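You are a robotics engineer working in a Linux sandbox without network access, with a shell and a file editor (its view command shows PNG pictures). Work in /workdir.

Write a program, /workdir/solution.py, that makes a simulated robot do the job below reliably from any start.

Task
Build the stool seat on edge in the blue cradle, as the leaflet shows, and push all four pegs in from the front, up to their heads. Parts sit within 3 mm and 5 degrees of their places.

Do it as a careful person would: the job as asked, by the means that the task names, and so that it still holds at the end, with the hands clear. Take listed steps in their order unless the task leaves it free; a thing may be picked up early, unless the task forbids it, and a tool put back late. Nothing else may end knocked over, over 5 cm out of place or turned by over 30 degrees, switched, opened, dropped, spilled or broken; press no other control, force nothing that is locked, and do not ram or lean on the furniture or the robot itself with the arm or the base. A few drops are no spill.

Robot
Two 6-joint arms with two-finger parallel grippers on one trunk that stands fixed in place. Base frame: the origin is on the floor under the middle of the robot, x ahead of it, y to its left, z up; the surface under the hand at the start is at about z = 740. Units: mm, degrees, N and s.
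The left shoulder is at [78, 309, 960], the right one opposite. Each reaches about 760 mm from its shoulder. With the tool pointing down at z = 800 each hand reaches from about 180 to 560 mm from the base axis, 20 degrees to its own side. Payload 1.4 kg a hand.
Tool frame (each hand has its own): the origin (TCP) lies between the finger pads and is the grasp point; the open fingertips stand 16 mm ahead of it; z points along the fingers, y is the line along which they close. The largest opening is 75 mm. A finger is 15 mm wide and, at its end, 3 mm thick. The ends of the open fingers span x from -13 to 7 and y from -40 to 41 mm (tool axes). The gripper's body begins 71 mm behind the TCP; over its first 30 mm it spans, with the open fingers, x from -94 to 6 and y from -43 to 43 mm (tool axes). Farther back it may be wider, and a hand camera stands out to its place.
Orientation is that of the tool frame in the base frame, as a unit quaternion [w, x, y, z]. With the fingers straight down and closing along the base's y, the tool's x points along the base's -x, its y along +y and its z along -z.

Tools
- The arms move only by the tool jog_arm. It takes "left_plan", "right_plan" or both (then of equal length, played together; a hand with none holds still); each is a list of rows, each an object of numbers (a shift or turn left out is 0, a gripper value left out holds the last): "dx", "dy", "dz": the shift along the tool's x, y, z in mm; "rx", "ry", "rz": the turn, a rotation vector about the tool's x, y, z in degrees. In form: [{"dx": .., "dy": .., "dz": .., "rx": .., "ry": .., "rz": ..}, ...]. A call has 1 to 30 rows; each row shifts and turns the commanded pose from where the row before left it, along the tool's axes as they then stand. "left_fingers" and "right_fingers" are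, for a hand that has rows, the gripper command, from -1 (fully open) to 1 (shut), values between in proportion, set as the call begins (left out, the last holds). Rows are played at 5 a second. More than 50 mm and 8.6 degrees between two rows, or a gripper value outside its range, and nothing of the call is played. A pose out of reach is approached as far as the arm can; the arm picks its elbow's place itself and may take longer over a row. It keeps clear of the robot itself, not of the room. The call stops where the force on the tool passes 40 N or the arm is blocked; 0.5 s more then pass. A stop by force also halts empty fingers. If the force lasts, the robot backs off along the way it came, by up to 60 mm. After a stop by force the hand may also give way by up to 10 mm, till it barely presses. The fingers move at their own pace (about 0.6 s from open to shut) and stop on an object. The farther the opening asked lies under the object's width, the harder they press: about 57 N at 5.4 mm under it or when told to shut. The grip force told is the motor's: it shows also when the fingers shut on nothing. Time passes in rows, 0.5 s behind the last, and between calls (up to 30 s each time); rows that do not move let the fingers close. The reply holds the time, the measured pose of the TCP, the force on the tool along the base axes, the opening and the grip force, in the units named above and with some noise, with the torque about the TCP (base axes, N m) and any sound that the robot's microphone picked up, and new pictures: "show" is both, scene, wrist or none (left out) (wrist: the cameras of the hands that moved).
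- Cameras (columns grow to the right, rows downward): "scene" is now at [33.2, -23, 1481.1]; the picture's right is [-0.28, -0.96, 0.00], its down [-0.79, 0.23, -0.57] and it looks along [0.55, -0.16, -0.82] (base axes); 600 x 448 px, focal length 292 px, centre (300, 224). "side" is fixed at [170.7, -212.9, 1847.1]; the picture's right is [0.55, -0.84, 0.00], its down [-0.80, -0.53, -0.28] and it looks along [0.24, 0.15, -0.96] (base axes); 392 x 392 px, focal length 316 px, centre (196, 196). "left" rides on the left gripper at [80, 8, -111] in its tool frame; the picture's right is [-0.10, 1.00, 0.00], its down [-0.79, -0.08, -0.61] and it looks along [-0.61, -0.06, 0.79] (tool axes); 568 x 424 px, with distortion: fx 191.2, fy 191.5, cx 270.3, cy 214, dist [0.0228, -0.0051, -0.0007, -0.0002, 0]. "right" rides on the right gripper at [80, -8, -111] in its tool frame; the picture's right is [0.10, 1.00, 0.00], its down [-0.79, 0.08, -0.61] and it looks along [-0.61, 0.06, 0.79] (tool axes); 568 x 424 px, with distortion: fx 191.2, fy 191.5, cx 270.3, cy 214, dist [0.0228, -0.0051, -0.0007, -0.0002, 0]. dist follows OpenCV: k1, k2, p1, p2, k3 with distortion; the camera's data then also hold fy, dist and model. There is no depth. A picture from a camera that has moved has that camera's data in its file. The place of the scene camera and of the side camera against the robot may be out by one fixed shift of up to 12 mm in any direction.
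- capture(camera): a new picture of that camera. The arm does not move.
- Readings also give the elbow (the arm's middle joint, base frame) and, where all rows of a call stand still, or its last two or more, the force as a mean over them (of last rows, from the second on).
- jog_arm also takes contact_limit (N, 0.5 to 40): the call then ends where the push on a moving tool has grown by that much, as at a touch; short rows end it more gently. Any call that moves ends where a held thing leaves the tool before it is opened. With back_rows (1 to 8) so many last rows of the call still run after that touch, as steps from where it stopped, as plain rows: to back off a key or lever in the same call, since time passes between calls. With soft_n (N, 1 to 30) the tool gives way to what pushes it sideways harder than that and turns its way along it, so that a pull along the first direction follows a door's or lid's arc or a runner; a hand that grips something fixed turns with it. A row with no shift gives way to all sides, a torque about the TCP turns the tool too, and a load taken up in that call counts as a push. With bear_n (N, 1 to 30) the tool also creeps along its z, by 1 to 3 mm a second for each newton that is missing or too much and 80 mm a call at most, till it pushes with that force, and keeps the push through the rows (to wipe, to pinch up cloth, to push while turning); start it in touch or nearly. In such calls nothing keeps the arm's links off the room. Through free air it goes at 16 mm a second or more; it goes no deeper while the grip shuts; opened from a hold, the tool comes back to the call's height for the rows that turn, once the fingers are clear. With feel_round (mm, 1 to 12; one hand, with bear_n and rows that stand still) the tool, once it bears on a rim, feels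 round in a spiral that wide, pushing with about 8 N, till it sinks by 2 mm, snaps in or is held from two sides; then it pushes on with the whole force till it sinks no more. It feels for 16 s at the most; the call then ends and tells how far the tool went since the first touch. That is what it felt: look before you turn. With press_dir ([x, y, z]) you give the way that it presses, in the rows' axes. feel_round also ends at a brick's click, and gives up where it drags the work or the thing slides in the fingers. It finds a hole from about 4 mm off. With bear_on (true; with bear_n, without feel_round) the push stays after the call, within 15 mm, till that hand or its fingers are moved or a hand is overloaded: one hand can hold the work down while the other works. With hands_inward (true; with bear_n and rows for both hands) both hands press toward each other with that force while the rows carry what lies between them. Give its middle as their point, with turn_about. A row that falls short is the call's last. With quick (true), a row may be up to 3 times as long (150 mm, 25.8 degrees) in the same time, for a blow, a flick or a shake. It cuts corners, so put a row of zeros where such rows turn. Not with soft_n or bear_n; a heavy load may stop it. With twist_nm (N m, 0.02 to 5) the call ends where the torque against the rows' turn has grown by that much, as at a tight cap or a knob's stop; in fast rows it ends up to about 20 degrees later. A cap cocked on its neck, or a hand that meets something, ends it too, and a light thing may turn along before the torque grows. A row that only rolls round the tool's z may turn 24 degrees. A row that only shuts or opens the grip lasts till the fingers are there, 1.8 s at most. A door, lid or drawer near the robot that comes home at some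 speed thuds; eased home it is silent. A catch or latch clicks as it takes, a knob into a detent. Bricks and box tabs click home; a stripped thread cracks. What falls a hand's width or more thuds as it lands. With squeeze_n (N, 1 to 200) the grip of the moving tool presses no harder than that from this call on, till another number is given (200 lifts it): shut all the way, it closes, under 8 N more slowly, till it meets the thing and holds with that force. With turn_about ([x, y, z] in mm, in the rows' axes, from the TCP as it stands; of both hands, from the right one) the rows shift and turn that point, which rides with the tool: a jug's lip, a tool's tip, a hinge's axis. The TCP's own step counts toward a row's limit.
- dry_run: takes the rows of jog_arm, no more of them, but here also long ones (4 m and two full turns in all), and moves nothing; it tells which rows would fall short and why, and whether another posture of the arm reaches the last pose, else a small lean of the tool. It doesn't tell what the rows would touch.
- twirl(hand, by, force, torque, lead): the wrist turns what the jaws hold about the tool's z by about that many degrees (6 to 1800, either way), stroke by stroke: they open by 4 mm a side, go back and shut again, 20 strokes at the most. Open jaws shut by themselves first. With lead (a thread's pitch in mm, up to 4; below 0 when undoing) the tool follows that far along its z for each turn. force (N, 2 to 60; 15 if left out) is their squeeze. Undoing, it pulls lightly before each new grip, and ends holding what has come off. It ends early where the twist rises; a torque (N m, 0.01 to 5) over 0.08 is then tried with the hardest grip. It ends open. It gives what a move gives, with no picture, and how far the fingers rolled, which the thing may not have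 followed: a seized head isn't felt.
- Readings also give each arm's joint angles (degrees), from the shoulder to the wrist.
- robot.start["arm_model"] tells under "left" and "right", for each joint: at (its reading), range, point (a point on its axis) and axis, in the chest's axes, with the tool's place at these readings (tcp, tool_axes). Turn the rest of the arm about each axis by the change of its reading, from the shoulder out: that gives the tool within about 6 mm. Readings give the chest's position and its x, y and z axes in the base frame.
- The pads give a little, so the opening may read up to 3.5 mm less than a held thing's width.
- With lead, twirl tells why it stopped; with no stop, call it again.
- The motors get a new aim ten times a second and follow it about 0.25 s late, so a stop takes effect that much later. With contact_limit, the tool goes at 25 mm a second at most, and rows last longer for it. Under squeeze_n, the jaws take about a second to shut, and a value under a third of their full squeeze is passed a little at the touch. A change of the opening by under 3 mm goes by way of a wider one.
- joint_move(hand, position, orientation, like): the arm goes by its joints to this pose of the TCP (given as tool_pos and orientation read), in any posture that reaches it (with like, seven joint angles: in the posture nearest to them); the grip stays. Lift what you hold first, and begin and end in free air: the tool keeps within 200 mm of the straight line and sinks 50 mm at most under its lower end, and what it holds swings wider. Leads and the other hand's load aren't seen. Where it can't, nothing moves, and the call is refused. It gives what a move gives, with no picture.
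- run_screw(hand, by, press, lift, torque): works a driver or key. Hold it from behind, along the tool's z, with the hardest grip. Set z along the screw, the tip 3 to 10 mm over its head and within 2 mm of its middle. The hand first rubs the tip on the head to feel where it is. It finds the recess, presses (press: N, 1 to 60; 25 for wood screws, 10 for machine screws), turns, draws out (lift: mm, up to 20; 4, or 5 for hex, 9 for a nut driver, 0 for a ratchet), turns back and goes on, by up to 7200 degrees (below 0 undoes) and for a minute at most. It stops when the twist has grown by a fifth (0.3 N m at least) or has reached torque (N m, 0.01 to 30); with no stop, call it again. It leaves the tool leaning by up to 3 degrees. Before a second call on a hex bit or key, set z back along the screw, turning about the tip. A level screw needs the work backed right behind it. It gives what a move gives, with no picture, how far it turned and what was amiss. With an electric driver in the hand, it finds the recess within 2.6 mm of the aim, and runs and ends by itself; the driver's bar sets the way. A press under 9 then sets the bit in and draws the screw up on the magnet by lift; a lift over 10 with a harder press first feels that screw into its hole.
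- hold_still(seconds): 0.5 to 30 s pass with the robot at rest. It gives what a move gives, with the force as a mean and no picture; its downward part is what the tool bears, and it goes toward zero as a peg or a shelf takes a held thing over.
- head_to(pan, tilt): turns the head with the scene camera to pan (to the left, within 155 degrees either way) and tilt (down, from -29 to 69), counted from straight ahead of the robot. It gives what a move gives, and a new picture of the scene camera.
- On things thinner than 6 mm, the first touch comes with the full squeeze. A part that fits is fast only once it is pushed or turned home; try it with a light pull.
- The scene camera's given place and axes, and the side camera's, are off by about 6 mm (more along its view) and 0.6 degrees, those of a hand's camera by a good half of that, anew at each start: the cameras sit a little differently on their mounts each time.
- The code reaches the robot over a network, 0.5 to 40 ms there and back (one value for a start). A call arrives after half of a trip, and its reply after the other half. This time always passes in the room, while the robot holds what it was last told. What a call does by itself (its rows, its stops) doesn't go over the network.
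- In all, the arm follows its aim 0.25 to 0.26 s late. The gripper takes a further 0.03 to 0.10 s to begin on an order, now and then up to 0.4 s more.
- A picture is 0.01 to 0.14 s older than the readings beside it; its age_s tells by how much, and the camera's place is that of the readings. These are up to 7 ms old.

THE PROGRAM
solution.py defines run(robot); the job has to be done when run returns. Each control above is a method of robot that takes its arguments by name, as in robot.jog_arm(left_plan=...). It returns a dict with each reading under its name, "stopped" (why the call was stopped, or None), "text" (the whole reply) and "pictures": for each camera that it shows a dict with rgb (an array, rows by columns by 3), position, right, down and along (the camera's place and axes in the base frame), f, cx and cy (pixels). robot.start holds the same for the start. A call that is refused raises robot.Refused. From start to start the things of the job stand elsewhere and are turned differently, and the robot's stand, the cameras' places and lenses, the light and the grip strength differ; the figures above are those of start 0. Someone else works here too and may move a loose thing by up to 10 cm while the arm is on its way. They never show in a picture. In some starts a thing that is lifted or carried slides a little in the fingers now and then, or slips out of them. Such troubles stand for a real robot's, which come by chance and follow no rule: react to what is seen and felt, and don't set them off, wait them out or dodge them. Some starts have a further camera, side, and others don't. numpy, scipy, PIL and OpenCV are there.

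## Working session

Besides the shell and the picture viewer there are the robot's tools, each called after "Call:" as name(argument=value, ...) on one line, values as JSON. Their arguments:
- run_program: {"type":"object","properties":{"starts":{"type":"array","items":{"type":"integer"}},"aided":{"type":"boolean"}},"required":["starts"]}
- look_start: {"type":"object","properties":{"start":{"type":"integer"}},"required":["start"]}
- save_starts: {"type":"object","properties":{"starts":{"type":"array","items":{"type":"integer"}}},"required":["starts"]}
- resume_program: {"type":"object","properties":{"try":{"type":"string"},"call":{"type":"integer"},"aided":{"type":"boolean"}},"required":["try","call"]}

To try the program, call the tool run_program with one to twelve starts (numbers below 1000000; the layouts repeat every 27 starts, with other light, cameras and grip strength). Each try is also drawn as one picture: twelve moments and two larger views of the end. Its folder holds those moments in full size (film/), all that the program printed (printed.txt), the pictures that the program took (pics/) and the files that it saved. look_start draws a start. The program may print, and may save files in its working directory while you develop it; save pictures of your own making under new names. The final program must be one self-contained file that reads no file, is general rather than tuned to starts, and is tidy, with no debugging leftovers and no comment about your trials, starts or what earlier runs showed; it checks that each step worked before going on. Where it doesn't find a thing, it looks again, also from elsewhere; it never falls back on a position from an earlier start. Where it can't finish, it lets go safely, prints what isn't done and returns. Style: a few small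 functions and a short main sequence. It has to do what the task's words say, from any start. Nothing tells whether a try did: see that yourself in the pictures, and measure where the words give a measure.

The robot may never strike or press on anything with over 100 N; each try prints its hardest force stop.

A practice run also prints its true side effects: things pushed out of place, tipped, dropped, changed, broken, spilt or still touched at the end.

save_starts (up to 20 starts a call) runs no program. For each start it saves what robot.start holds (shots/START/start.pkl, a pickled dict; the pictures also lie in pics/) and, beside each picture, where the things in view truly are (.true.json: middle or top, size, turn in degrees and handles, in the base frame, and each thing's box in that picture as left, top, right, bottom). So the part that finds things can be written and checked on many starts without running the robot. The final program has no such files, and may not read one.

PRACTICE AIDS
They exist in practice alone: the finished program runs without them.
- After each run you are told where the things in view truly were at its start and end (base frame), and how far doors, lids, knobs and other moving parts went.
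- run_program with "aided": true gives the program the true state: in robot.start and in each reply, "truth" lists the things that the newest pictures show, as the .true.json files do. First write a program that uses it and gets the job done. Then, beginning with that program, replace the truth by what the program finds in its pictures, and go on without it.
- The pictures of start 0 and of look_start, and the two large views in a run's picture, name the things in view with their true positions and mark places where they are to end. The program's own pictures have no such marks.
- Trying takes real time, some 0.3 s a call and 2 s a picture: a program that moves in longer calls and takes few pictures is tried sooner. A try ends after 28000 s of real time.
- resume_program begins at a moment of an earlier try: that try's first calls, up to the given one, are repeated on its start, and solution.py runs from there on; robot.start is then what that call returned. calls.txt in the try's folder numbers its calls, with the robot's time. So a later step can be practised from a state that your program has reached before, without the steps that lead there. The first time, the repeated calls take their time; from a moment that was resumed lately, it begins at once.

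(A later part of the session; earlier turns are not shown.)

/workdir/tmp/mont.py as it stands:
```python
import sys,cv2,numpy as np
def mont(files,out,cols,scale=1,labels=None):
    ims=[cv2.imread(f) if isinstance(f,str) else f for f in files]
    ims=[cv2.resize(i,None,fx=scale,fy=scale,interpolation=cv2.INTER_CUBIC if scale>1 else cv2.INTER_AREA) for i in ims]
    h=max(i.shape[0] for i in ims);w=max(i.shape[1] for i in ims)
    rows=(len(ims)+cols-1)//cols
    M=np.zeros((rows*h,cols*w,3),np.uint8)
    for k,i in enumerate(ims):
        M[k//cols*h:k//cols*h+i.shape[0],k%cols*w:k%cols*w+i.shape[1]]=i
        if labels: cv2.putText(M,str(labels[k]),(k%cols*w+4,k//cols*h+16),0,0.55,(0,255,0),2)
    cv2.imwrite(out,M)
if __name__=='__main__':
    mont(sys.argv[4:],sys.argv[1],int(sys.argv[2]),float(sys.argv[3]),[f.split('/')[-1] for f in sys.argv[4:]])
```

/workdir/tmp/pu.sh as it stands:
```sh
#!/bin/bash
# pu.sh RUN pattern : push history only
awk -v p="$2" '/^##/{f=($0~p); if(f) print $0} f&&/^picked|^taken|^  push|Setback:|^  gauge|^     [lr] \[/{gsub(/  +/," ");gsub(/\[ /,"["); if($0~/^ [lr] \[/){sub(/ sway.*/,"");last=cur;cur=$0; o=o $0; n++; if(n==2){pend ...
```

```bash
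cd /workdir; cat src/c_tracker.py src/f_finding.py
```

```text
# ---------------------------------------------------------------- fitting models to pictures

def sharpened(image):
    """The picture, crisped up as far as it takes to give all cameras about the same sharpness."""
    def slopes(picture, blur):
        return np.hypot(*np.gradient(cv2.GaussianBlur(picture.mean(2), (0, 0), blur)))

    detail, broad, fine = image - cv2.GaussianBlur(image, (0, 0), 1.3), slopes(image, 2), slopes(image, .5)
    edges = (broad > np.percentile(broad, 95)) & (fine >= .9 * cv2.dilate(fine, np.ones((3, 3))))
    return (image + float(np.clip(2.4 * (2.8 - np.median(fine[edges] / broad[edges])), 0, 2.5)) * detail).clip(0)


class View:
    """A picture, its camera's pose T and the bodies that are known to block its sight."""

    def __init__(self, picture):
        self.image = sharpened(picture['rgb'].astype(np.float32) / 255)
        self.raw = picture['rgb']  #dbg
        axes = np.column_stack([picture[key] for key in ('right', 'down', 'along')])
        self.T = pose(picture['position'], Rotation.from_matrix(axes).as_matrix())
        self.focal = np.array([picture['f'], picture.get('fy', picture['f'])])
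        self.centre = np.array([picture['cx'], picture['cy']])
        self.distortion = picture.get('dist', [0] * 5)
        self.blockers, self.sightings = [], None

    def project(self, points):
        p = apply(inv(self.T), points)
        depth = np.maximum(p[..., 2], 1e-3)
        x, y = p[..., 0] / depth, p[..., 1] / depth
        k1, k2, p1, p2, k3 = self.distortion
        r = np.minimum(x * x + y * y, 4.5)
        g = 1 + r * (k1 + r * (k2 + r * k3))
        return np.stack([x * g + 2 * p1 * x * y + p2 * (r + 2 * x * x),
                         y * g + 2 * p2 * x * y + p1 * (r + 2 * y * y)], -1) * self.focal + self.centre

    def rays(self, pixels):
        flat = ((pixels - self.centre) / self.focal)[:, None]
        flat = cv2.undistortPoints(flat, np.eye(3), np.array(self.distortion, float))[:, 0]
        return np.c_[flat, np.ones(len(flat))] @ self.T[:3, :3].T

    def grain(self):
        """Per pixel a complex number: twice the direction of the edge there, and up to 1 for its clearness."""
        smooth = cv2.GaussianBlur(self.image, (0, 0), .7)
        down, right = np.gradient(smooth - .5 * smooth.mean(2, keepdims=True), axis=(0, 1))
        field = gaussian_filter(((down - 1j * right) ** 2).sum(2) / (smooth.mean(2) + .05) ** 2, .9)
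        return field / (np.abs(field) + .002)

    def tint(self):
        """Per pixel the logarithms of red over green, of green over blue, and of green."""
        return np.log(cv2.GaussianBlur(self.image, (0, 0), 1) + .002) @ [[1, 0, 0], [-1, 1, 1], [0, -1, 0]]

    def at(self, field, pixels):
        column, row = np.moveaxis(np.rint(pixels * self.frames(pixels)[..., None]).astype(int), -1, 0)
        return field[row, column]

    def frames(self, pixels):
        return ((pixels > 3) & (pixels < np.array(self.image.shape[1::-1]) - 4)).all(-1)


def hidden(eye, points, bodies):
    """Which of the points the bodies hide from the eye."""
    result = np.zeros(len(points), bool)
    for shape, T in bodies:
        back = inv(T)
        result[~result] = shape.hides(apply(back, eye), apply(back, points[~result]))
    return result


def outline(view, bodies, others):
    """The bodies' visible edge points, with their pixels, normals in the picture and weights."""
    eye, found = view.T[:3, 3], []
    for number, (shape, T) in enumerate(bodies):
        facing = shape.faces @ np.r_[apply(inv(T), eye), 1] > 0
        keep = facing.any(1) & ~(facing.all(1) & shape.blunt)
        found.append((apply(T, shape.points[keep]), shape.steps[keep] @ T[:3, :3].T, shape.edge[keep] + 1000 * number))
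    points, steps, edge = map(np.concatenate, zip(*found))
    seen = view.frames(view.project(points))
    seen[seen] = ~hidden(eye, points[seen], [*bodies, *others, *view.blockers])
    points, steps, edge = points[seen], steps[seen], edge[seen]
    pixels = view.project(points)
    along = view.project(points + steps / 2) - view.project(points - steps / 2)
    length = norm(along, axis=1) + 1e-9
    normals, weights = along[:, ::-1] * [-1, 1] / length[:, None], np.minimum(length / 3, 1.3)
    a, b = cKDTree(pixels).query_pairs(4, output_type='ndarray').T
    blurred = ((edge[a] != edge[b]) & (np.abs((normals[a] * normals[b]).sum(1)) > .8)
               & (np.abs(((pixels[a] - pixels[b]) * normals[a]).sum(1)) < 2.2))
    weights[np.r_[a[blurred], b[blurred]]] *= .25
    return points, pixels, normals, weights


def nearest_edges(view, pixels, normals, reach):
    """For each half-pixel offset along each normal: the nearest edge in the picture and its strength."""
    offsets = np.arange(-reach - 1.5, reach + 1.6, .5)
    profile = 0
    for aside in (-1.2, 0, 1.2):
        spots = (pixels + aside * normals[:, ::-1] * [-1, 1])[:, None] + offsets[:, None] * normals[:, None]
        profile += cv2.remap(view.image, spots.astype(np.float32), None, cv2.INTER_CUBIC,
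                             borderMode=cv2.BORDER_REPLICATE) / 3
    change = profile[:, 4:] - profile[:, :-4]
    slope = norm(change - .5 * change.mean(2, keepdims=True), axis=2)
    a, b, c, offsets = slope[:, :-2], slope[:, 1:-1], slope[:, 2:], offsets[3:-3]
    contrast = 14.3 * b / (profile[:, 3:-3].mean(2) + .05)
    peak = (b >= a) & (b > c) & (contrast > .3)
    place = np.where(peak, offsets + .25 * (a - c) / np.minimum(a - 2 * b + c, -1e-9), 1e3)
    strength = np.where(peak, contrast ** 2 / (contrast ** 2 + 1), 0)
    rows, index = np.arange(len(pixels))[:, None], np.arange(len(offsets))
    below = np.maximum.accumulate(np.where(peak, index, 0), 1)
    above = np.minimum.accumulate(np.where(peak, index, index[-1])[:, ::-1], 1)[:, ::-1]
    pull = [strength[rows, i] / (1 + (place[rows, i] - offsets) ** 2) for i in (below, above)]
    best = np.where(pull[0] > pull[1], below, above)
    return place[rows, best], strength[rows, best]


class Fit:
    """The motion that lays bodies on their edges in a view, given its covariance in some frame.

    move: that motion, in the world; twist and cov: the same in the frame, and what is left unsure;
    weight: how much edge should be visible; quality: the share of it that was found.
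    """

    def __init__(self, view, bodies, frame, cov, others=(), guesses=200, start=0):
        basis, u = np.linalg.cholesky(cov), np.zeros(6) + start
        self.quality, self.weight, information = 0, 0, np.eye(6)
        for count, scale in ((guesses, 1), (guesses // 5 + 1, .25), (1, 0), (1, 0)):
            move = frame @ twist(basis @ u) @ inv(frame)
            points, pixels, normals, weights = outline(view, [(s, move @ T) for s, T in bodies], others)
            if len(points) < 8:
                break
            self.weight = weights.sum()
            if count > 1 and len(points) > 400:
                some = RNG.choice(len(points), 400, replace=False)
                points, pixels, normals, weights = points[some], pixels[some], normals[some], weights[some]
            nudged = [view.project(points + .01 * (b[:3] + np.cross(np.radians(b[3:]), points)))
                      for b in (adjoint(shift(*(move @ frame)[:3, 3] - frame[:3, 3]) @ frame) @ basis).T]
            J = 100 * ((np.array(nudged) - pixels) * normals).sum(2).T
            tries = RNG.normal(size=(count, 6)) * scale * (np.arange(count) > 0)[:, None]
            reach = int(np.clip(4 + 2.5 * scale * np.percentile(norm(J, axis=1), 80), 4, 45))
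            u, self.quality, information = descend(u, tries, J, weights, *nearest_edges(view, pixels, normals, reach))
        self.twist, self.cov = basis @ u, basis @ inv(information) @ basis.T
        self.move = frame @ twist(self.twist) @ inv(frame)
        self.found = self.weight > 8 and self.quality > .5


class PartFit(Fit):
    """The fit of one small body, whose apparent size is a poor measure of its distance."""

    def __init__(self, view, shape, T, frame, cov, others, guesses=200):
        depth = np.r_[(view.T - T)[:3, 3] @ frame[:3, :3] * .8 / shape.size, 0, 0, 0]
        total = cov + np.outer(depth, depth)
        super().__init__(view, [(shape, T)], frame, total, others, guesses)
        self.raw = self.move @ T  #dbg
        gain = cov @ inv(total)
        self.twist, self.cov = gain @ self.twist, cov - gain @ (total - self.cov) @ gain.T
        self.T = frame @ twist(self.twist) @ inv(frame) @ T


def descend(u, tries, J, weights, place, strength):
    """Robust least squares from many starting points at once; gives the best of them."""
    rows, middle = np.arange(len(J)), place.shape[1] // 2
    JJ = (J[:, :, None] * J[:, None]).reshape(len(J), -1)
    for width in (4, 3, 2.5, 2, 1.5, 1.2, 1, .8, .8) if len(tries) > 1 else (.8, .7, .6, .6):
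        offsets = tries @ J.T
        i = np.clip(np.rint(2 * offsets) + middle, 0, 2 * middle).astype(int)
        miss = place[rows, i] - offsets
        match = weights * strength[rows, i] / (1 + (miss / width) ** 2)
        w = match / (width ** 2 + miss ** 2)
        information = (w @ JJ).reshape(-1, 6, 6) + np.eye(6)
        tries = tries + solve(information, ((w * miss) @ J - tries - u)[..., None])[..., 0]
    best = np.argmax(match.sum(1) - .5 * ((tries + u) ** 2).sum(1))
    return u + tries[best], match[best].sum() / weights.sum(), information[best]


# ---------------------------------------------------------------- finding things

TABLE = 740
# Each kind of part: what is seen of it at rest, and its pose over the surface.
RESTS = [(SLAT, STORED_SLAT, shift(z=110)), (SLAT, SLAT, shift(z=7) @ turn(y=90)),
         (RAIL, RAIL, shift(z=15)), (RAIL, RAIL, shift(z=12) @ turn(y=90)), (PEG, PEG, shift(z=7))]
# The tint of each thing, and how much that varies with the light.
TINTS = {CRADLE: ((-.1, -.16, -.55), (.16, .16, .6)), RAIL: ((.12, .31, -.22), (.18, .2, .45)),
         SLAT: ((.15, .25, -.38), (.13, .16, .45)), PEG: ((.42, .52, -.55), (.18, .2, .55))}
TINTS[STORED_SLAT] = TINTS[SLAT]


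def resemblance(view, shape, pixels, along, weights, inner):
    """How well outlines, lengthwise and crosswise alike, and the tint within them match the picture."""
    way = np.exp(2j * np.angle(along))
    share = .5 + .5 * np.cos(np.angle(way) - np.angle((weights * way).sum(-1, keepdims=True)))
    match = view.frames(pixels) * (view.at(view.grain, pixels) * way.conj()).real
    lengthwise, crosswise = ((w * match).sum(-1) / (w.sum(-1) + 1e-9) for w in (weights * share, weights * (1 - share)))
    tint, width = TINTS[shape]
    off = (((view.at(view.tint, inner) - tint) / width) ** 2).sum(-1)
    return np.sqrt(lengthwise.clip(0) * (crosswise + .1).clip(0) * (view.frames(inner) / (1 + off ** 3)).mean(-1))


def likeness(bench, view, part):
    """How much the view shows the part where it is thought to be, and how much of it should show."""
    others, inner = bench.standing(part) + bench.loads(), apply(part.T, part.shape.core)
    _, pixels, normals, weights = outline(view, [(part.shape, part.T)], others)
    inner = inner[~hidden(view.T[:3, 3], inner, others + view.blockers)]
    if not len(inner):
        return 0, 1e-3
    score = resemblance(view, part.shape, pixels, normals @ (1j, -1), weights, view.project(inner))
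    return score * (len(inner) / len(part.shape.core)) ** .4, weights.sum() + 1e-3


def placed(points, places):
    """The points, laid down at each of some places (x, y, z, turn in radians)."""
    flat = points[..., :2] @ (1, 1j) * np.exp(1j * places[:, 3:]) + places[:, :1] + 1j * places[:, 1:2]
    return np.stack([flat.real, flat.imag, points[..., 2] + places[:, 2:3]], -1)


def guess_places(view, points, steps, levels, count=200000):
    """Places that put one of these level edge points on an edge in the picture."""
    eye, pixels = view.T[:3, 3], np.argwhere(np.abs(view.grain) > .4)[:, ::-1]
    along = np.exp(.5j * np.angle(view.at(view.grain, pixels)))
    i, k, z = RNG.integers(len(pixels), size=count), RNG.integers(len(points), size=count), RNG.choice(levels, count)
    a, b = ((eye[:2] + ray[:, :2] * ((points[k, 2] + z - eye[2]) / ray[:, 2].clip(None, -1e-3))[:, None]) @ (1, 1j)
            for ray in (view.rays(pixels + step)[i] for step in (0, np.c_[along.real, along.imag])))
    yaw = np.angle((b - a) * RNG.choice(SIDES, count) / (steps[k, :2] @ (1, 1j)))
    flat = a - points[k, :2] @ (1, 1j) * np.exp(1j * yaw)
    return np.c_[flat.real, flat.imag, z, yaw]


def candidates(view, shape, rest, levels, possible):
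    """The few poses in which a shape at rest looks most like something in the view."""
    points, steps, faces = apply(rest, shape.points), shape.steps @ rest[:3, :3].T, shape.faces @ inv(rest)

    def rate(places, some):
        eye = placed((view.T[:3, 3] - places[:, :3])[:, None], places * (0, 0, 0, -1))[:, 0]
        facing = (np.einsum('nk,sfk->nsf', eye, faces[some, :, :3]) + faces[some, :, 3] > 0).any(2)
        a, b, inner = (view.project(placed(p, places)) for p in (points[some], (points + steps)[some], apply(rest, shape.core)))
        return resemblance(view, shape, a, (b - a) @ (1, 1j), facing * norm(b - a, axis=2), inner)

    upper = (np.abs(steps[:, 2]) < .01) & (faces[..., 2] > .5).any(1)
    places = guess_places(view, points[upper], steps[upper], levels)
    places = places[possible(places[:, :3])][:40000]
    for samples, jitter in ((60, 4), (150, 2), (300, 0)):
        some = RNG.choice(len(points), samples)
        scores = np.concatenate([rate(places[i:i + 4000], some) for i in range(0, len(places), 4000)] + [[]])
        places = places[np.argsort(-scores)[:(scores > .1).sum()]]
        places = places[np.sort(np.unique(places // (8, 8, 99, .3), axis=0, return_index=True)[1])][:250]
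        places = np.vstack([places, *(places + jitter * RNG.normal(size=places.shape) * (1, 1, 0, 1 / shape.size)
                                      for _ in range(9 * (jitter > 0)))])
    apart = [p for i, p in enumerate(places) if (norm(places[:i, :2] - p[:2], axis=1) > 15).all()]
    return [shift(*p[:3]) @ turn(z=np.degrees(p[3])) @ rest for p in apart[:7]]


def resting(shape):
    """The covariance of the pose of a part that has only been glimpsed at rest."""
    return spread(5, 5, 4, *[1.5 if shape is RAIL else .7] * 2, 1.5 + 120 / shape.size)


class Sighting(Part):
    """Something that might be a loose part of some kind."""

    def __init__(self, kind, shape, T):
        super().__init__(shape, T, resting(shape))
        self.kind, self.fitted = kind, {}

    def support(self, bench, views):
        """Its likeness in the views, best and mean alike, and the part as the most telling view shows it."""
        for view in views:
            if view not in self.fitted:
                self.fitted[view] = Part(self.shape, self.T, self.cov + spread(2, .5))
                bench.refit(view, self.fitted[view])
        scores, weights = np.transpose([likeness(bench, view, self.fitted[view]) for view in views])
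        return (scores.max() + np.average(scores, weights=weights)) / 2, self.fitted[views[np.argmax(scores * weights)]]


def sightings(bench, view):
    """Whatever in a view might be a loose part."""
    def on_bench(points):
        x, y, z = apply(inv(bench.cradle.T), points).T
        over_cradle = (np.abs(x) < 70) & (np.abs(y) < 140)
        return (x > -200) & (x < np.where(np.abs(y) < 230, 170, 240)) & (np.abs(y) < 560) & ((z > BOARD + 5) == over_cradle)

    found = [Sighting(kind, shape, T) for kind, shape, rest in RESTS
             if bench.needs(kind) and (kind is not PEG or view.T[2, 3] < TABLE + 550)
             for T in candidates(view, shape, rest, TABLE + np.array([BOARD, BOARD, 20]), on_bench)]
    for sighting in found:
        bench.refit(view, sighting)
    return [sighting for sighting in found if likeness(bench, view, sighting)[0] > .2]


def take_stock(bench, views):
    """Takes those sightings for the loose parts that all views bear out best, and that don't overlap."""
    bench.sockets = [socket for socket in bench.sockets if all(norm((part.T - socket.T)[:3, 3]) > 25 for part in bench.loose)]
    bench.loose, options = [], []
    for view in views:
        view.sightings = sightings(bench, view) if view.sightings is None else view.sightings
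        options += view.sightings
    while True:
        taken = bench.bodies([bench.cradle, *bench.built, *bench.loose])
        options = [option for option in options if bench.missing(option.kind) > 0 and not any(
            shape.holds(apply(inv(T) @ option.T, option.shape.core)).any() for shape, T in taken)]
        best = least((-score - .2 * (option.shape is STORED_SLAT), option, part) for option in options
                     for score, part in [option.support(bench, views)] if score > .31)
        if not best:
            return
        _, option, part = best
        options.remove(option)
        bench.loose.append(Part(option.kind, part.T, part.cov))
        bench.loose[-1].score = -best[0] - .2 * (part.shape is STORED_SLAT)  #dbg
        if option.shape is STORED_SLAT:
            bench.sockets.append(Part(SOCKET, part.T))
```

```bash
cd /workdir; cat dev/x10.py; cat tmp/pv.sh tmp/lg.sh; cat tmp/sub.py; ls runs | tail -30; cat dev/build.py
```

```text
def run(robot):
    robot=Spy(robot);b=Bench(robot);s=unsnap('/workdir/runs/032_start59/snap_23.pkl',None);out=[]
    b.cradle,b.loose,b.sockets=s.cradle,s.loose,s.sockets
    a=b.arms[0];park(b,b.arms[1]);a.errors[BACKLASH]=0
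    for name,j in (('right',SLATS[2]),('left',SLATS[0])):
        G=b.seat(j)@shift(z=35)@leaning(4,-23,68);tip=apply(inv(G),apply(b.seat(j),(0,0,-109+35)))
        travel(b,a,shift(z=20)@G);print(name,a.q)
        P=lambda T:apply(T,tip)
        def vel():
            T,_,J=a.chain(a.q);return T[:3,:3]@(J[:3]+np.radians(np.cross(J[3:].T,tip)).T)
        for mode in ('peck20','peck20r2','nudge'):
            a.bias*=0
            for k in range(12 if mode!='nudge' else 8):
                goal=shift(*RNG.normal(size=3))@G;rec=dict(name=name,mode=mode)
                if mode.startswith('peck'):
                    start=a.line(shift(z=20)@goal);end=a.reach(goal,start[-1]);step=end-start[-1]
                    side=np.where((np.abs(step)>.2)|(a.side==0),np.copysign(1,step),a.side)
                    ru=np.linspace(end-side*np.maximum(np.abs(step),RUN_UP if mode=='peck20' else np.array([.8,1.5,2,2,1.2,1.2])),end,6)
                    a.follow([ru[0],ru[0],*ru]);rec['e']=P(a.T)-P(goal);rec['eq']=a.q-end;p=P(a.T)
                    a.play([a.reading]);rec['relax']=P(a.T)-p;p=P(a.T);time.sleep(4);a.play([a.aim]);rec['creep']=P(a.T)-p
                else:
                    a.settle(goal,-UP);a.play([a.reading]);kick=np.zeros((6,2));H=[]
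                    for it in range(8):
                        V=vel();e=P(goal)-P(a.T);d=np.zeros(6);d[:3]=solve(V[:,:3],e)
                        lat=(e-V[:,1]*e[2]/V[2,1])[:2];H.append((lat,e[2]))
                        d*=np.abs(d)>(.05,9,.15,9,9,9);q=a.reading;sg=np.sign(d);idx=(np.arange(6),(sg>0)*1)
                        aim=q+d+sg*(a.drag+kick[idx])
                        a.play([aim,aim,aim,q+d]);moved=a.reading-q
                        kick[idx]+=np.clip(.6*(d-moved)*sg,-.2,.25)*(sg!=0)
                        log('nudge',lat,round(e[2],1),d,moved)
                    rec['lat']=np.array([norm(h[0]) for h in H]);p=P(a.T);q=a.q;V=vel()
                    time.sleep(4)
                    dq=np.eye(6)[1]*8/-V[2,1];a.aim=a.aim
                    c=a.reading.copy();ld=np.eye(6)[1]*a.drag[1]
                    a.play([c+ld+dq*u for u in (.25,.5,.75,1,1)])
                    d=P(a.T)-p;u=V[:,1]/V[2,1];rec['d']=d-u*d[2]+(0,0,d[2]+8);rec['dq']=a.q-q-dq
                    a.side=np.zeros(6)
                out.append(rec)
    pickle.dump(out,open('ramp.pkl','wb'))
#!/bin/bash
# compact push history: last eye's estimate only
bash /workdir/tmp/pu.sh $1 "$2" 400 | sed -E 's/^( *P?) *[lr] \[[^]]*\] \[[^]]*\] [lr] /\1 /; s/rail\[[^]]*\][0-9]* //' | cut -c1-${3:-100}
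#!/bin/bash
# lg.sh RUN [from-pattern] [n]  : condensed log
grep -v "^  call\|^     [lr] e=\|^[0-9]* part\|^    [ ~(a-z].*[a-z(]*(.*)$\|^ *File\|^ *[~^]*$\|^SNAP\|Traceback" /workdir/runs/$1/fits.txt | awk -v p="$2" '$0~p{f=1} f' | awk '/^[0-9]+ (fixed|near|held|SLID|gauge) /{ if($1!=n){printf "%s%s",(n?"\n":""),$1;n=$1}; printf " %s%s/%s",substr($2,1,1),substr($3,2),substr($4,2); next} {gsub(/  +/," ");printf " |%s",$0}' | cut -c1-${4:-230} | head -${3:-60}; echo
def sub(f,a,b,c=1):
    f='/workdir/src/'+[x for x in __import__('os').listdir('/workdir/src') if x.startswith(f)][0] if len(f)==1 else f
    s=open(f).read();assert a in s,(f,a);open(f,'w').write(s.replace(a,b,c))
030_start36
030_start37
030_start38
031_start39
031_start41
031_start42
031_start43
031_start44
031_start45
031_start47
031_start48
031_start50
031_start51
031_start53
031_start56
032_start54
032_start55
032_start56
032_start58
032_start59
032_start61
032_start62
032_start63
033_start0
034_start0
035_start0
036_start0
037_start0
038_start59
039_start59
import glob,sys
src=''.join(open(f).read() for f in sorted(glob.glob('/workdir/src/[a-y]_*.py')))
if len(sys.argv)>1 and sys.argv[1]=='final':
    src=''.join(l for l in src.splitlines(True) if not l.rstrip().endswith('#dbg'))
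    open('/workdir/solution.py','w').write(src)
else:
    open('/workdir/dev/lib.py','w').write(src)
    open('/workdir/solution.py','w').write(src+''.join('\n'+open('/workdir/dev/'+f+'.py').read() for f in sys.argv[1:]))
```

```bash
cd /workdir; grep -v "^     [lr] e=" runs/032_start58/fits.txt | grep -n "##\|push\|gauge\|!!\|Setback\|stopped\|sound" | head -70 | cut -c1-200
```

```text
40:## bottom rail None
93:  push 25.9 0 rail[-4 -2 75]1
99:  push 17.4 0 rail[-6 -3 66]1
105:  push 9.7 0 rail[-4 -3 59]2
111:  push 2.2 0 rail[-4 -3 52]2
117:  push 0.3 0 rail[-4 -2 50]2
122:25 gauge q0.94 w178 [ 0.1 -0.3 -1.3 -0.   1.1  0.2]
123:  gauge right -1.3 sd 0.17 [ 0.2 -0.3 -1.3 -0.   1.1  0.2] rail[-4 -2 49]0
124:## left slat None
198:  push 27.1 0 slat[ -7  71 170]1 rail[-4 -2 49]0
210:  push 19.7 0 slat[ -6  70 163]1 rail[-4 -2 49]0
222:  push 11.5 0 slat[ -7  70 154]1 rail[-4 -3 49]0
228:42 gauge q0.66 w107 [ 0.   0.  -0.5 -0.   0.6  1. ]
229:  gauge right -0.5 sd 0.61 [ 0.7  0.  -0.5 -0.   0.6  1. ] slat[ -5  69 144]0 rail[-4 -3 49]0
230:## middle slat None
299:  push 29.8 0 slat[ -4  -1 173]1 rail[-4 -3 49]0
311:  push 30.3 1 slat[ -2  -1 173]2 rail[-4 -3 49]0
345:  push 28.2 0 slat[ -4  -3 171]1 rail[-4 -3 49]0
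357:  push 19.0 0 slat[ -4  -3 161]0 rail[-4 -3 49]0
369:  push 17.1 0 slat[ -5  -5 160]2 rail[-3 -2 49]0
381:  push 9.9 0 slat[ -4  -2 153]1 rail[-3 -2 49]0
387:68 gauge q0.70 w275 [ 0.4 -0.   0.8 -1.1  0.6  1.1]
388:  gauge right 1.1 sd 0.18 [ 1.   1.3  0.8 -1.1  0.6  1.1] slat[ -4  -2 144]0 rail[-3 -2 49]0
389:## right slat None
469:  push 27.9 0 slat[ -3 -74 171]1 rail[-3 -2 49]0
481:  push 27.4 1 slat[ -4 -74 171]1 rail[-3 -2 49]0
494:  push 27.0 2 slat[ -3 -74 170]1 rail[-3 -2 49]0
507:  push 3.5 0 slat[ -3 -74 146]0 rail[-4 -2 49]0
513:## right slat 6
528:!! Traceback (most recent call last):
533:    raise Setback('the part is not to be seen in its joint')
534:<run_path>.Setback: the part is not to be seen in its joint
536:## right slat 6
551:!! Traceback (most recent call last):
556:    raise Setback('the part is not to be seen in its joint')
557:<run_path>.Setback: the part is not to be seen in its joint
559:## right slat 6
574:!! Traceback (most recent call last):
579:    raise Setback('the part is not to be seen in its joint')
580:<run_path>.Setback: the part is not to be seen in its joint
582:## right slat 6
597:!! Traceback (most recent call last):
602:    raise Setback('the part is not to be seen in its joint')
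603:<run_path>.Setback: the part is not to be seen in its joint
605:## right slat 6
620:!! Traceback (most recent call last):
625:    raise Setback('the part is not to be seen in its joint')
626:<run_path>.Setback: the part is not to be seen in its joint
628:## right slat 6
643:!! Traceback (most recent call last):
648:    raise Setback('the part is not to be seen in its joint')
649:<run_path>.Setback: the part is not to be seen in its joint
```

```bash
cd /workdir; sed -n '455,535p' runs/032_start58/fits.txt | cut -c1-220
```

```text
  call 143 jog_arm t=318.2  [] w=74.9,74.7 
  call 144 jog_arm t=322.5  [] w=74.9,74.7 
     l e=[ 0.06 -0.39  0.24 -0.61  0.04  0.57] side=[-1 -1 -1 -1 -1 -1] run=[67.4  2.9  8.   7.9 58.6 26.4] -> [ 0.8 -0.5  3.5]
  call 145 jog_arm t=323.3  [] w=74.9,74.7 
69 fixed q0.66 w67 [ 1.4  1.2  0.7 -0.4  0.2 -0.1]
69 part q0.78 w159 [ 2.1 -4.5  1.   1.2 -1.1 -0.3]
sight True 0.65 [568.55 445.   861.02] [1.58 0.12 0.23 0.08 0.41 1.15]
  call 146 jog_arm t=325.2  [] w=74.9,74.7 
     l e=[-0.09 -0.14  0.1   0.13 -0.21  0.71] side=[ 1  1 -1 -1  1  1] run=[ 3.5 11.8  9.7  2.7  3.6  0.2] -> [-0.6 -0.7  0.2]
  call 147 jog_arm t=325.9  [] w=74.9,74.7 
70 fixed q0.00 w0 [0. 0. 0. 0. 0. 0.]
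70 part q0.70 w158 [ 0.3  0.1  0.1  0.  -0.9 -0.1]
sight True 0.47 [568.86 445.05 861.16] [1.07 0.08 0.28 0.08 0.34 0.77]
  call 148 jog_arm t=328.5  [] w=74.9,74.7 
     l e=[ 0.12 -0.07 -0.26  0.02 -0.03  0.3 ] side=[ 1  1 -1  1  1  1] run=[0.8 8.3 8.8 0.8 0.8 0.8] -> [ 1.9 -0.8  2.1]
  call 149 jog_arm t=329.2  [] w=74.9,74.7 
71 fixed q0.00 w0 [0. 0. 0. 0. 0. 0.]
71 part q0.80 w143 [-2.3 -0.1 -0.8  0.2  0.4  0.4]
sight True 0.23 [566.55 444.99 860.35] [0.83 0.05 0.35 0.08 0.31 0.74]
miss [-3.7 -1.1  2.9  0.4 -0.6 -0.3]
  call 150 jog_arm t=331.5  [] w=74.9,74.7 
     l e=[ 0.01  0.21  0.21 -0.64  0.12  0.37] side=[ 1  1 -1  1  1  1] run=[0.8 1.5 1.9 0.8 0.8 0.8] -> [-0.3 -0.2 -0.8]
  call 151 jog_arm t=332.2  [] w=74.9,74.7 
72 fixed q0.00 w0 [0. 0. 0. 0. 0. 0.]
72 part q0.82 w137 [-0.9  0.2 -0.1 -0.1 -0.   0.2]
sight True 0.27 [565.62 445.18 860.3 ] [0.81 0.06 0.34 0.08 0.33 0.76]
miss [ 0.6 -0.8  1.1  0.  -0.1 -0.2]
  call 152 jog_arm t=334.0  [] w=53.0,74.7 
  call 153 jog_arm t=336.5  [] w=53.0,74.7 
     l e=[0.23 1.16 0.21 0.52 0.42 0.01] side=[ 1 -1 -1  1  1  1] run=[0.  8.5 0.8 9.3 0.  0. ] -> [ -4.   -2.3 -13.1]
  call 154 jog_arm t=337.2  [] w=53.0,74.7 
73 fixed q0.00 w0 [0. 0. 0. 0. 0. 0.]
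73 held q0.73 w176 [ 0.4  0.3  0.2 -0.4  0.6 -0.1]
picked [-0.4  0.3 -1.2 -0.4  0.5 -0.1]
effort 0 False
  call 155 jog_arm t=344.0  [] w=53.0,74.7 
  call 156 jog_arm t=346.7  [] w=53.0,74.7 
     l e=[-0.05  0.1   0.43  0.16 -0.25 -0.03] side=[-1  1  1  1 -1  1] run=[10.3 25.4  5.3 24.8  4.5 25.7] -> [-1.8  1.6 -4.2]
  call 157 jog_arm t=351.1  [] w=53.0,74.7 
     r e=[-0.31  0.24 -0.36 -0.43  0.16 -0.17] side=[ 1  1  1 -1 -1  1] run=[50.8 23.  11.3 74.8 16.7 34.1] -> [ 4.2 -2.4  1.1]
  call 158 jog_arm t=351.8  [] w=53.0,74.7 
74 fixed q0.70 w853 [ 0.4 -1.1 -1.1 -0.1 -0.2  0.1]
74 near q0.82 w230 [ 0.1 -0.1 -0.2 -0.1 -0.2 -0. ]
  call 159 jog_arm t=352.8  [] w=53.0,74.7 
75 fixed q0.62 w729 [ 3.5 -0.8  0.2 -0.   0.9  0.2]
75 near q0.85 w145 [-0.   0.3  0.1 -0.  -0.4 -0.3]
74 held q0.85 w179 [ 0.1 -0.1  0.1 -0.6  0.1 -0.2]
     l [-0.3  3.2 43.3  0.5  1.2  0.4] [43.4  4.1] sway [-0.1 -0.1 -0.  -0.2]
75 held q0.69 w192 [ 0.4  1.1  1.2  1.3 -0.2 -0.1]
     r [ 0.6  4.4 42.5 -0.1  1.  -0.7] [42.6  4.2] sway [-0.4  0.2 -0.1 -0.5]
  call 160 jog_arm t=355.4  [] w=53.0,74.7 
     l e=[ 0.02  0.01 -0.12  0.4  -0.03 -0.25] side=[-1  1  1 -1 -1  1] run=[0.8 1.9 0.8 2.4 0.8 0.8] -> [-0.3  0.3 -0.5]
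  call 161 jog_arm t=356.1  [] w=53.0,74.7 
76 fixed q0.71 w858 [-0.6 -0.1  0.3  0.1 -0.1 -0.1]
76 near q0.82 w236 [ 0.  -0.1  0.  -0.1 -0.1 -0. ]
  call 162 jog_arm t=357.0  [] w=53.0,74.7 
77 fixed q0.60 w698 [-0.1 -0.   0.1 -0.   0.1  0. ]
77 near q0.82 w131 [ 0.1  0.4 -0.1 -0.  -0.4 -0.3]
76 held q0.84 w177 [ 0.2 -1.  -0.5 -0.2 -0.6  0.4]
     l [-1.6 -1.1 34.1  1.1 -0.4 -0. ] [34.4  1. ] sway [ 0.  -0.1 -0.  -0.1]
77 held q0.64 w194 [ 0.3  0.7  0.9  0.4  0.7 -0.1]
     r [-0.6 -0.4 33.4  0.9  0.3 -0.3] [33.6  1.3] sway [-0.6  0.3 -0.  -0.5]
  call 163 jog_arm t=359.5  [] w=53.0,74.7 
     l e=[-0.03  0.16 -0.35  0.35 -0.07  0.14] side=[-1  1  1 -1 -1  1] run=[0.8 1.1 0.8 1.6 0.8 0.8] -> [ 0.7 -0.6 -0.3]
  call 164 jog_arm t=360.2  [] w=53.0,74.7 
78 fixed q0.69 w853 [-0.3 -0.1 -0.2 -0.1 -0.1 -0.1]
78 near q0.83 w252 [ 0.3 -0.1 -0.6 -0.1 -0.5 -0. ]
  call 165 jog_arm t=361.1  [] w=53.0,74.7 
79 fixed q0.60 w703 [-0.  0.  0. -0.  0. -0.]
79 near q0.79 w136 [-0.1  0.4 -0.  -0.  -0.4 -0.3]
78 held q0.82 w179 [ 0.1 -0.7 -0.4 -0.1 -0.3  0.2]
     l [ 1.1 -1.2 34.4  0.2  0.3 -0. ] [34.4  0.8] sway [-0.5 -0.1  0.  -0.5]
79 held q0.65 w182 [ 0.1  1.  -0.2  0.1 -0.2 -0.3]
     r [ 0.8 -0.1 34.4 -0.1  0.  -0. ] [34.4  0.7] sway [-0.5  0.3  0.  -0.5]
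  call 166 jog_arm t=363.0  [] w=53.0,74.7 
     l e=[-0.07 -0.21  0.22 -0.12 -0.18  0.14] side=[-1  1  1 -1 -1  1] run=[0.  1.1 0.5 1.6 0.  0. ] -> [-0.1  0.3  0.7]
  call 167 jog_arm t=363.7  [] w=53.0,74.7 
80 fixed q0.68 w834 [-0.2  0.1 -0.4 -0.   0.1 -0.1]
80 near q0.74 w283 [-0.1 -0.1  0.3 -0.3 -0.2 -0.1]
  call 168 jog_arm t=364.6  [] w=53.0,74.7 
81 fixed q0.60 w681 [-0.  0. -0.  0.  0.  0.]
```

```bash
cd /workdir; grep -n "push 27.0 2" runs/032_start58/fits.txt; awk '/push 27.4 1/{f=1} f' runs/032_start58/fits.txt | head -60 | cut -c1-220
```

```text
568:  push 27.0 2 slat[ -3 -74 170]1 rail[-3 -2 49]0
  push 27.4 1 slat[ -4 -74 171]1 rail[-3 -2 49]0
  call 172 jog_arm t=370.1  [] w=53.0,74.7 
     l e=[ 0.02 -1.24  0.28 -0.05 -0.3  -0.07] side=[-1  1  1 -1  1  1] run=[0.  1.3 0.  0.5 0.5 0.1] -> [ 0.  -1.2  9. ]
  call 173 jog_arm t=372.2  [] w=53.0,74.7 
  call 174 jog_arm t=372.9  [] w=53.0,74.7 
84 fixed q0.67 w837 [ 0.1  0.3  0.1 -0.1  0.1  0. ]
84 near q0.74 w290 [-0.1 -0.2  0.5 -0.4 -0.1 -0.2]
  call 175 jog_arm t=373.8  [] w=53.0,74.7 
85 fixed q0.51 w679 [-0. -0. -0. -0. -0.  0.]
85 near q0.81 w126 [-0.2  0.2  0.   0.1 -0.4 -0.2]
84 held q0.84 w161 [-0.3 -0.3 -0.6 -0.1  0.2  0.1]
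     l [-0.4  0.6 27.2 -0.5 -0.5  0.1] [27.3  0.7] sway [ 0.5 -0.1 -0.1 -0.1]
85 held q0.66 w184 [ 0.2  0.3  0.4  0.2  0.7 -0.2]
     r [ 0.2  1.  26.8 -0.8  0.2 -0.1] [27.   0.5] sway [ 0.   0.2  0.  -0.5]
  push 27.0 2 slat[ -3 -74 170]1 rail[-3 -2 49]0
  call 176 jog_arm t=375.6  [] w=53.0,74.7 
     l e=[ 0.05 -0.29  0.11  0.41 -0.34  0.45] side=[-1  1  1 -1  1 -1] run=[0.  1.4 0.  1.3 0.6 0.6] -> [-1.2 -0.9  0.4]
  call 177 jog_arm t=377.8  [] w=53.0,74.7 
  call 178 jog_arm t=378.5  [] w=53.0,74.7 
86 fixed q0.67 w1031 [-1.4  0.7 -1.6  0.1 -0.2 -0.1]
86 near q0.74 w344 [-0.  -0.1  0.3  0.1 -0.1 -0. ]
  call 179 jog_arm t=379.4  [] w=53.0,74.7 
87 fixed q0.57 w627 [ 0.  0. -0. -0. -0.  0.]
87 near q0.77 w118 [ 1.   0.7 -0.6  0.2 -0.6 -0.1]
86 held q0.90 w119 [-0.2 -0.3 -0.5 -0.2 -0.5  0.3]
     l [ 0.7  0.1  3.4  0.2  0.7 -0.2] [3.5 0.7] sway [ 0.3 -0.1 -0.1 -0.1]
87 held q0.72 w155 [-0.2  0.3  0.4  0.3  0.5  0.1]
     r [ 1.4  0.4  3.4  0.2  1.1 -0.5] [3.5 1. ] sway [-0.9  0.3 -0.  -0.6]
  push 3.5 0 slat[ -3 -74 146]0 rail[-4 -2 49]0
  call 180 jog_arm t=381.4  [] w=64.1,74.7 
  call 181 jog_arm t=384.5  [] w=64.1,74.7 
     l e=[-0.03  0.75  0.13 -1.03 -0.05 -0.33] side=[ 1 -1  1  1  1  1] run=[5.8 9.7 9.2 3.4 5.  4.1] -> [ 0.6 -0.1 -4. ]
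  call 182 jog_arm t=385.2  [] w=64.1,74.7 
88 fixed q0.41 w772 [ 0.  0. -0.  0. -0. -0.]
88 near q0.42 w123 [ 1.4  0.6 -0.9 -0.  -0.1 -0.1]
## right slat 6
SNAP call 182
  call 183 jog_arm t=389.7  [] w=64.1,74.7 
     r e=[ 0.02  0.01 -0.07  0.39  0.12 -0.34] side=[-1 -1 -1  1  1 -1] run=[50.9 23.3 12.  76.3 16.4 34. ] -> [-1.3  0.4  0.5]
  call 184 jog_arm t=391.2  [] w=53.6,74.7 
  call 185 jog_arm t=396.9  [] w=53.6,74.7 
     l e=[-0.06  0.13  1.49  0.88 -1.04  0.31] side=[ 1  1 -1  1 -1 -1] run=[ 7.7 19.1 45.5 59.5  4.2  8. ] -> [ -6.5   2.7 -14. ]
  call 186 jog_arm t=397.7  [] w=53.6,74.7 
89 fixed q0.10 w420 [-1.3 -2.6 -1.   0.4 -0.2  0.1]
89 near q0.00 w0 [0. 0. 0. 0. 0. 0.]
  call 187 jog_arm t=404.6  [] w=53.6,74.7 
     r e=[-0.22  0.37 -1.22  0.28  0.3  -0.28] side=[ 1  1 -1 -1 -1  1] run=[55.3 43.8 15.9 62.7 20.9 35.5] -> [ 5.8 -1.5  2.9]
  call 188 jog_arm t=405.4  [] w=53.6,74.7 
90 fixed q0.37 w848 [ 0.6  1.4 -0.1  0.2  0.2  0.4]
90 near q0.33 w103 [-4.9 -3.3  0.6  0.3 -0.4  0.1]
  call 189 jog_arm t=406.3  [] w=53.6,74.7 
91 fixed q0.09 w420 [-3.2 -4.6 -1.1  0.8 -0.6 -0.6]
91 near q0.00 w0 [0. 0. 0. 0. 0. 0.]
!! Traceback (most recent call last):
  File "solution.py", line 1542, in build
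    (press_home if joint in bench.built else insert)(bench, joint)
    ~~~~~~~~~~~~~~~~~~~~~~~~~~~~~~~~~~~~~~~~~~~~~~~~^^^^^^^^^^^^^^
  File "solution.py", line 1495, in press_home
    raise Setback('the part is not to be seen in its joint')
<run_path>.Setback: the part is not to be seen in its joint
```

```bash
cd /workdir; ls runs/032_start58/ runs/032_start58/ov | head -30; python3 tmp/mont.py tmp/m.png 2 0.5 runs/032_start58/ov/087.jpg runs/032_start58/ov/088.jpg runs/032_start58/ov/086.jpg runs/032_start58/ov/090.jpg
```

```text
runs/032_start58/:
calls.txt
film.png
fits.txt
joints.pkl
ov
printed.txt
snap_141.pkl
snap_182.pkl
snap_189.pkl
snap_196.pkl
snap_203.pkl
snap_210.pkl
snap_217.pkl
snap_27.pkl
snap_59.pkl
snap_93.pkl
solution.py
views.pkl

runs/032_start58/ov:
001.jpg
002.jpg
003.jpg
004.jpg
005.jpg
006.jpg
007.jpg
008.jpg
009.jpg
```

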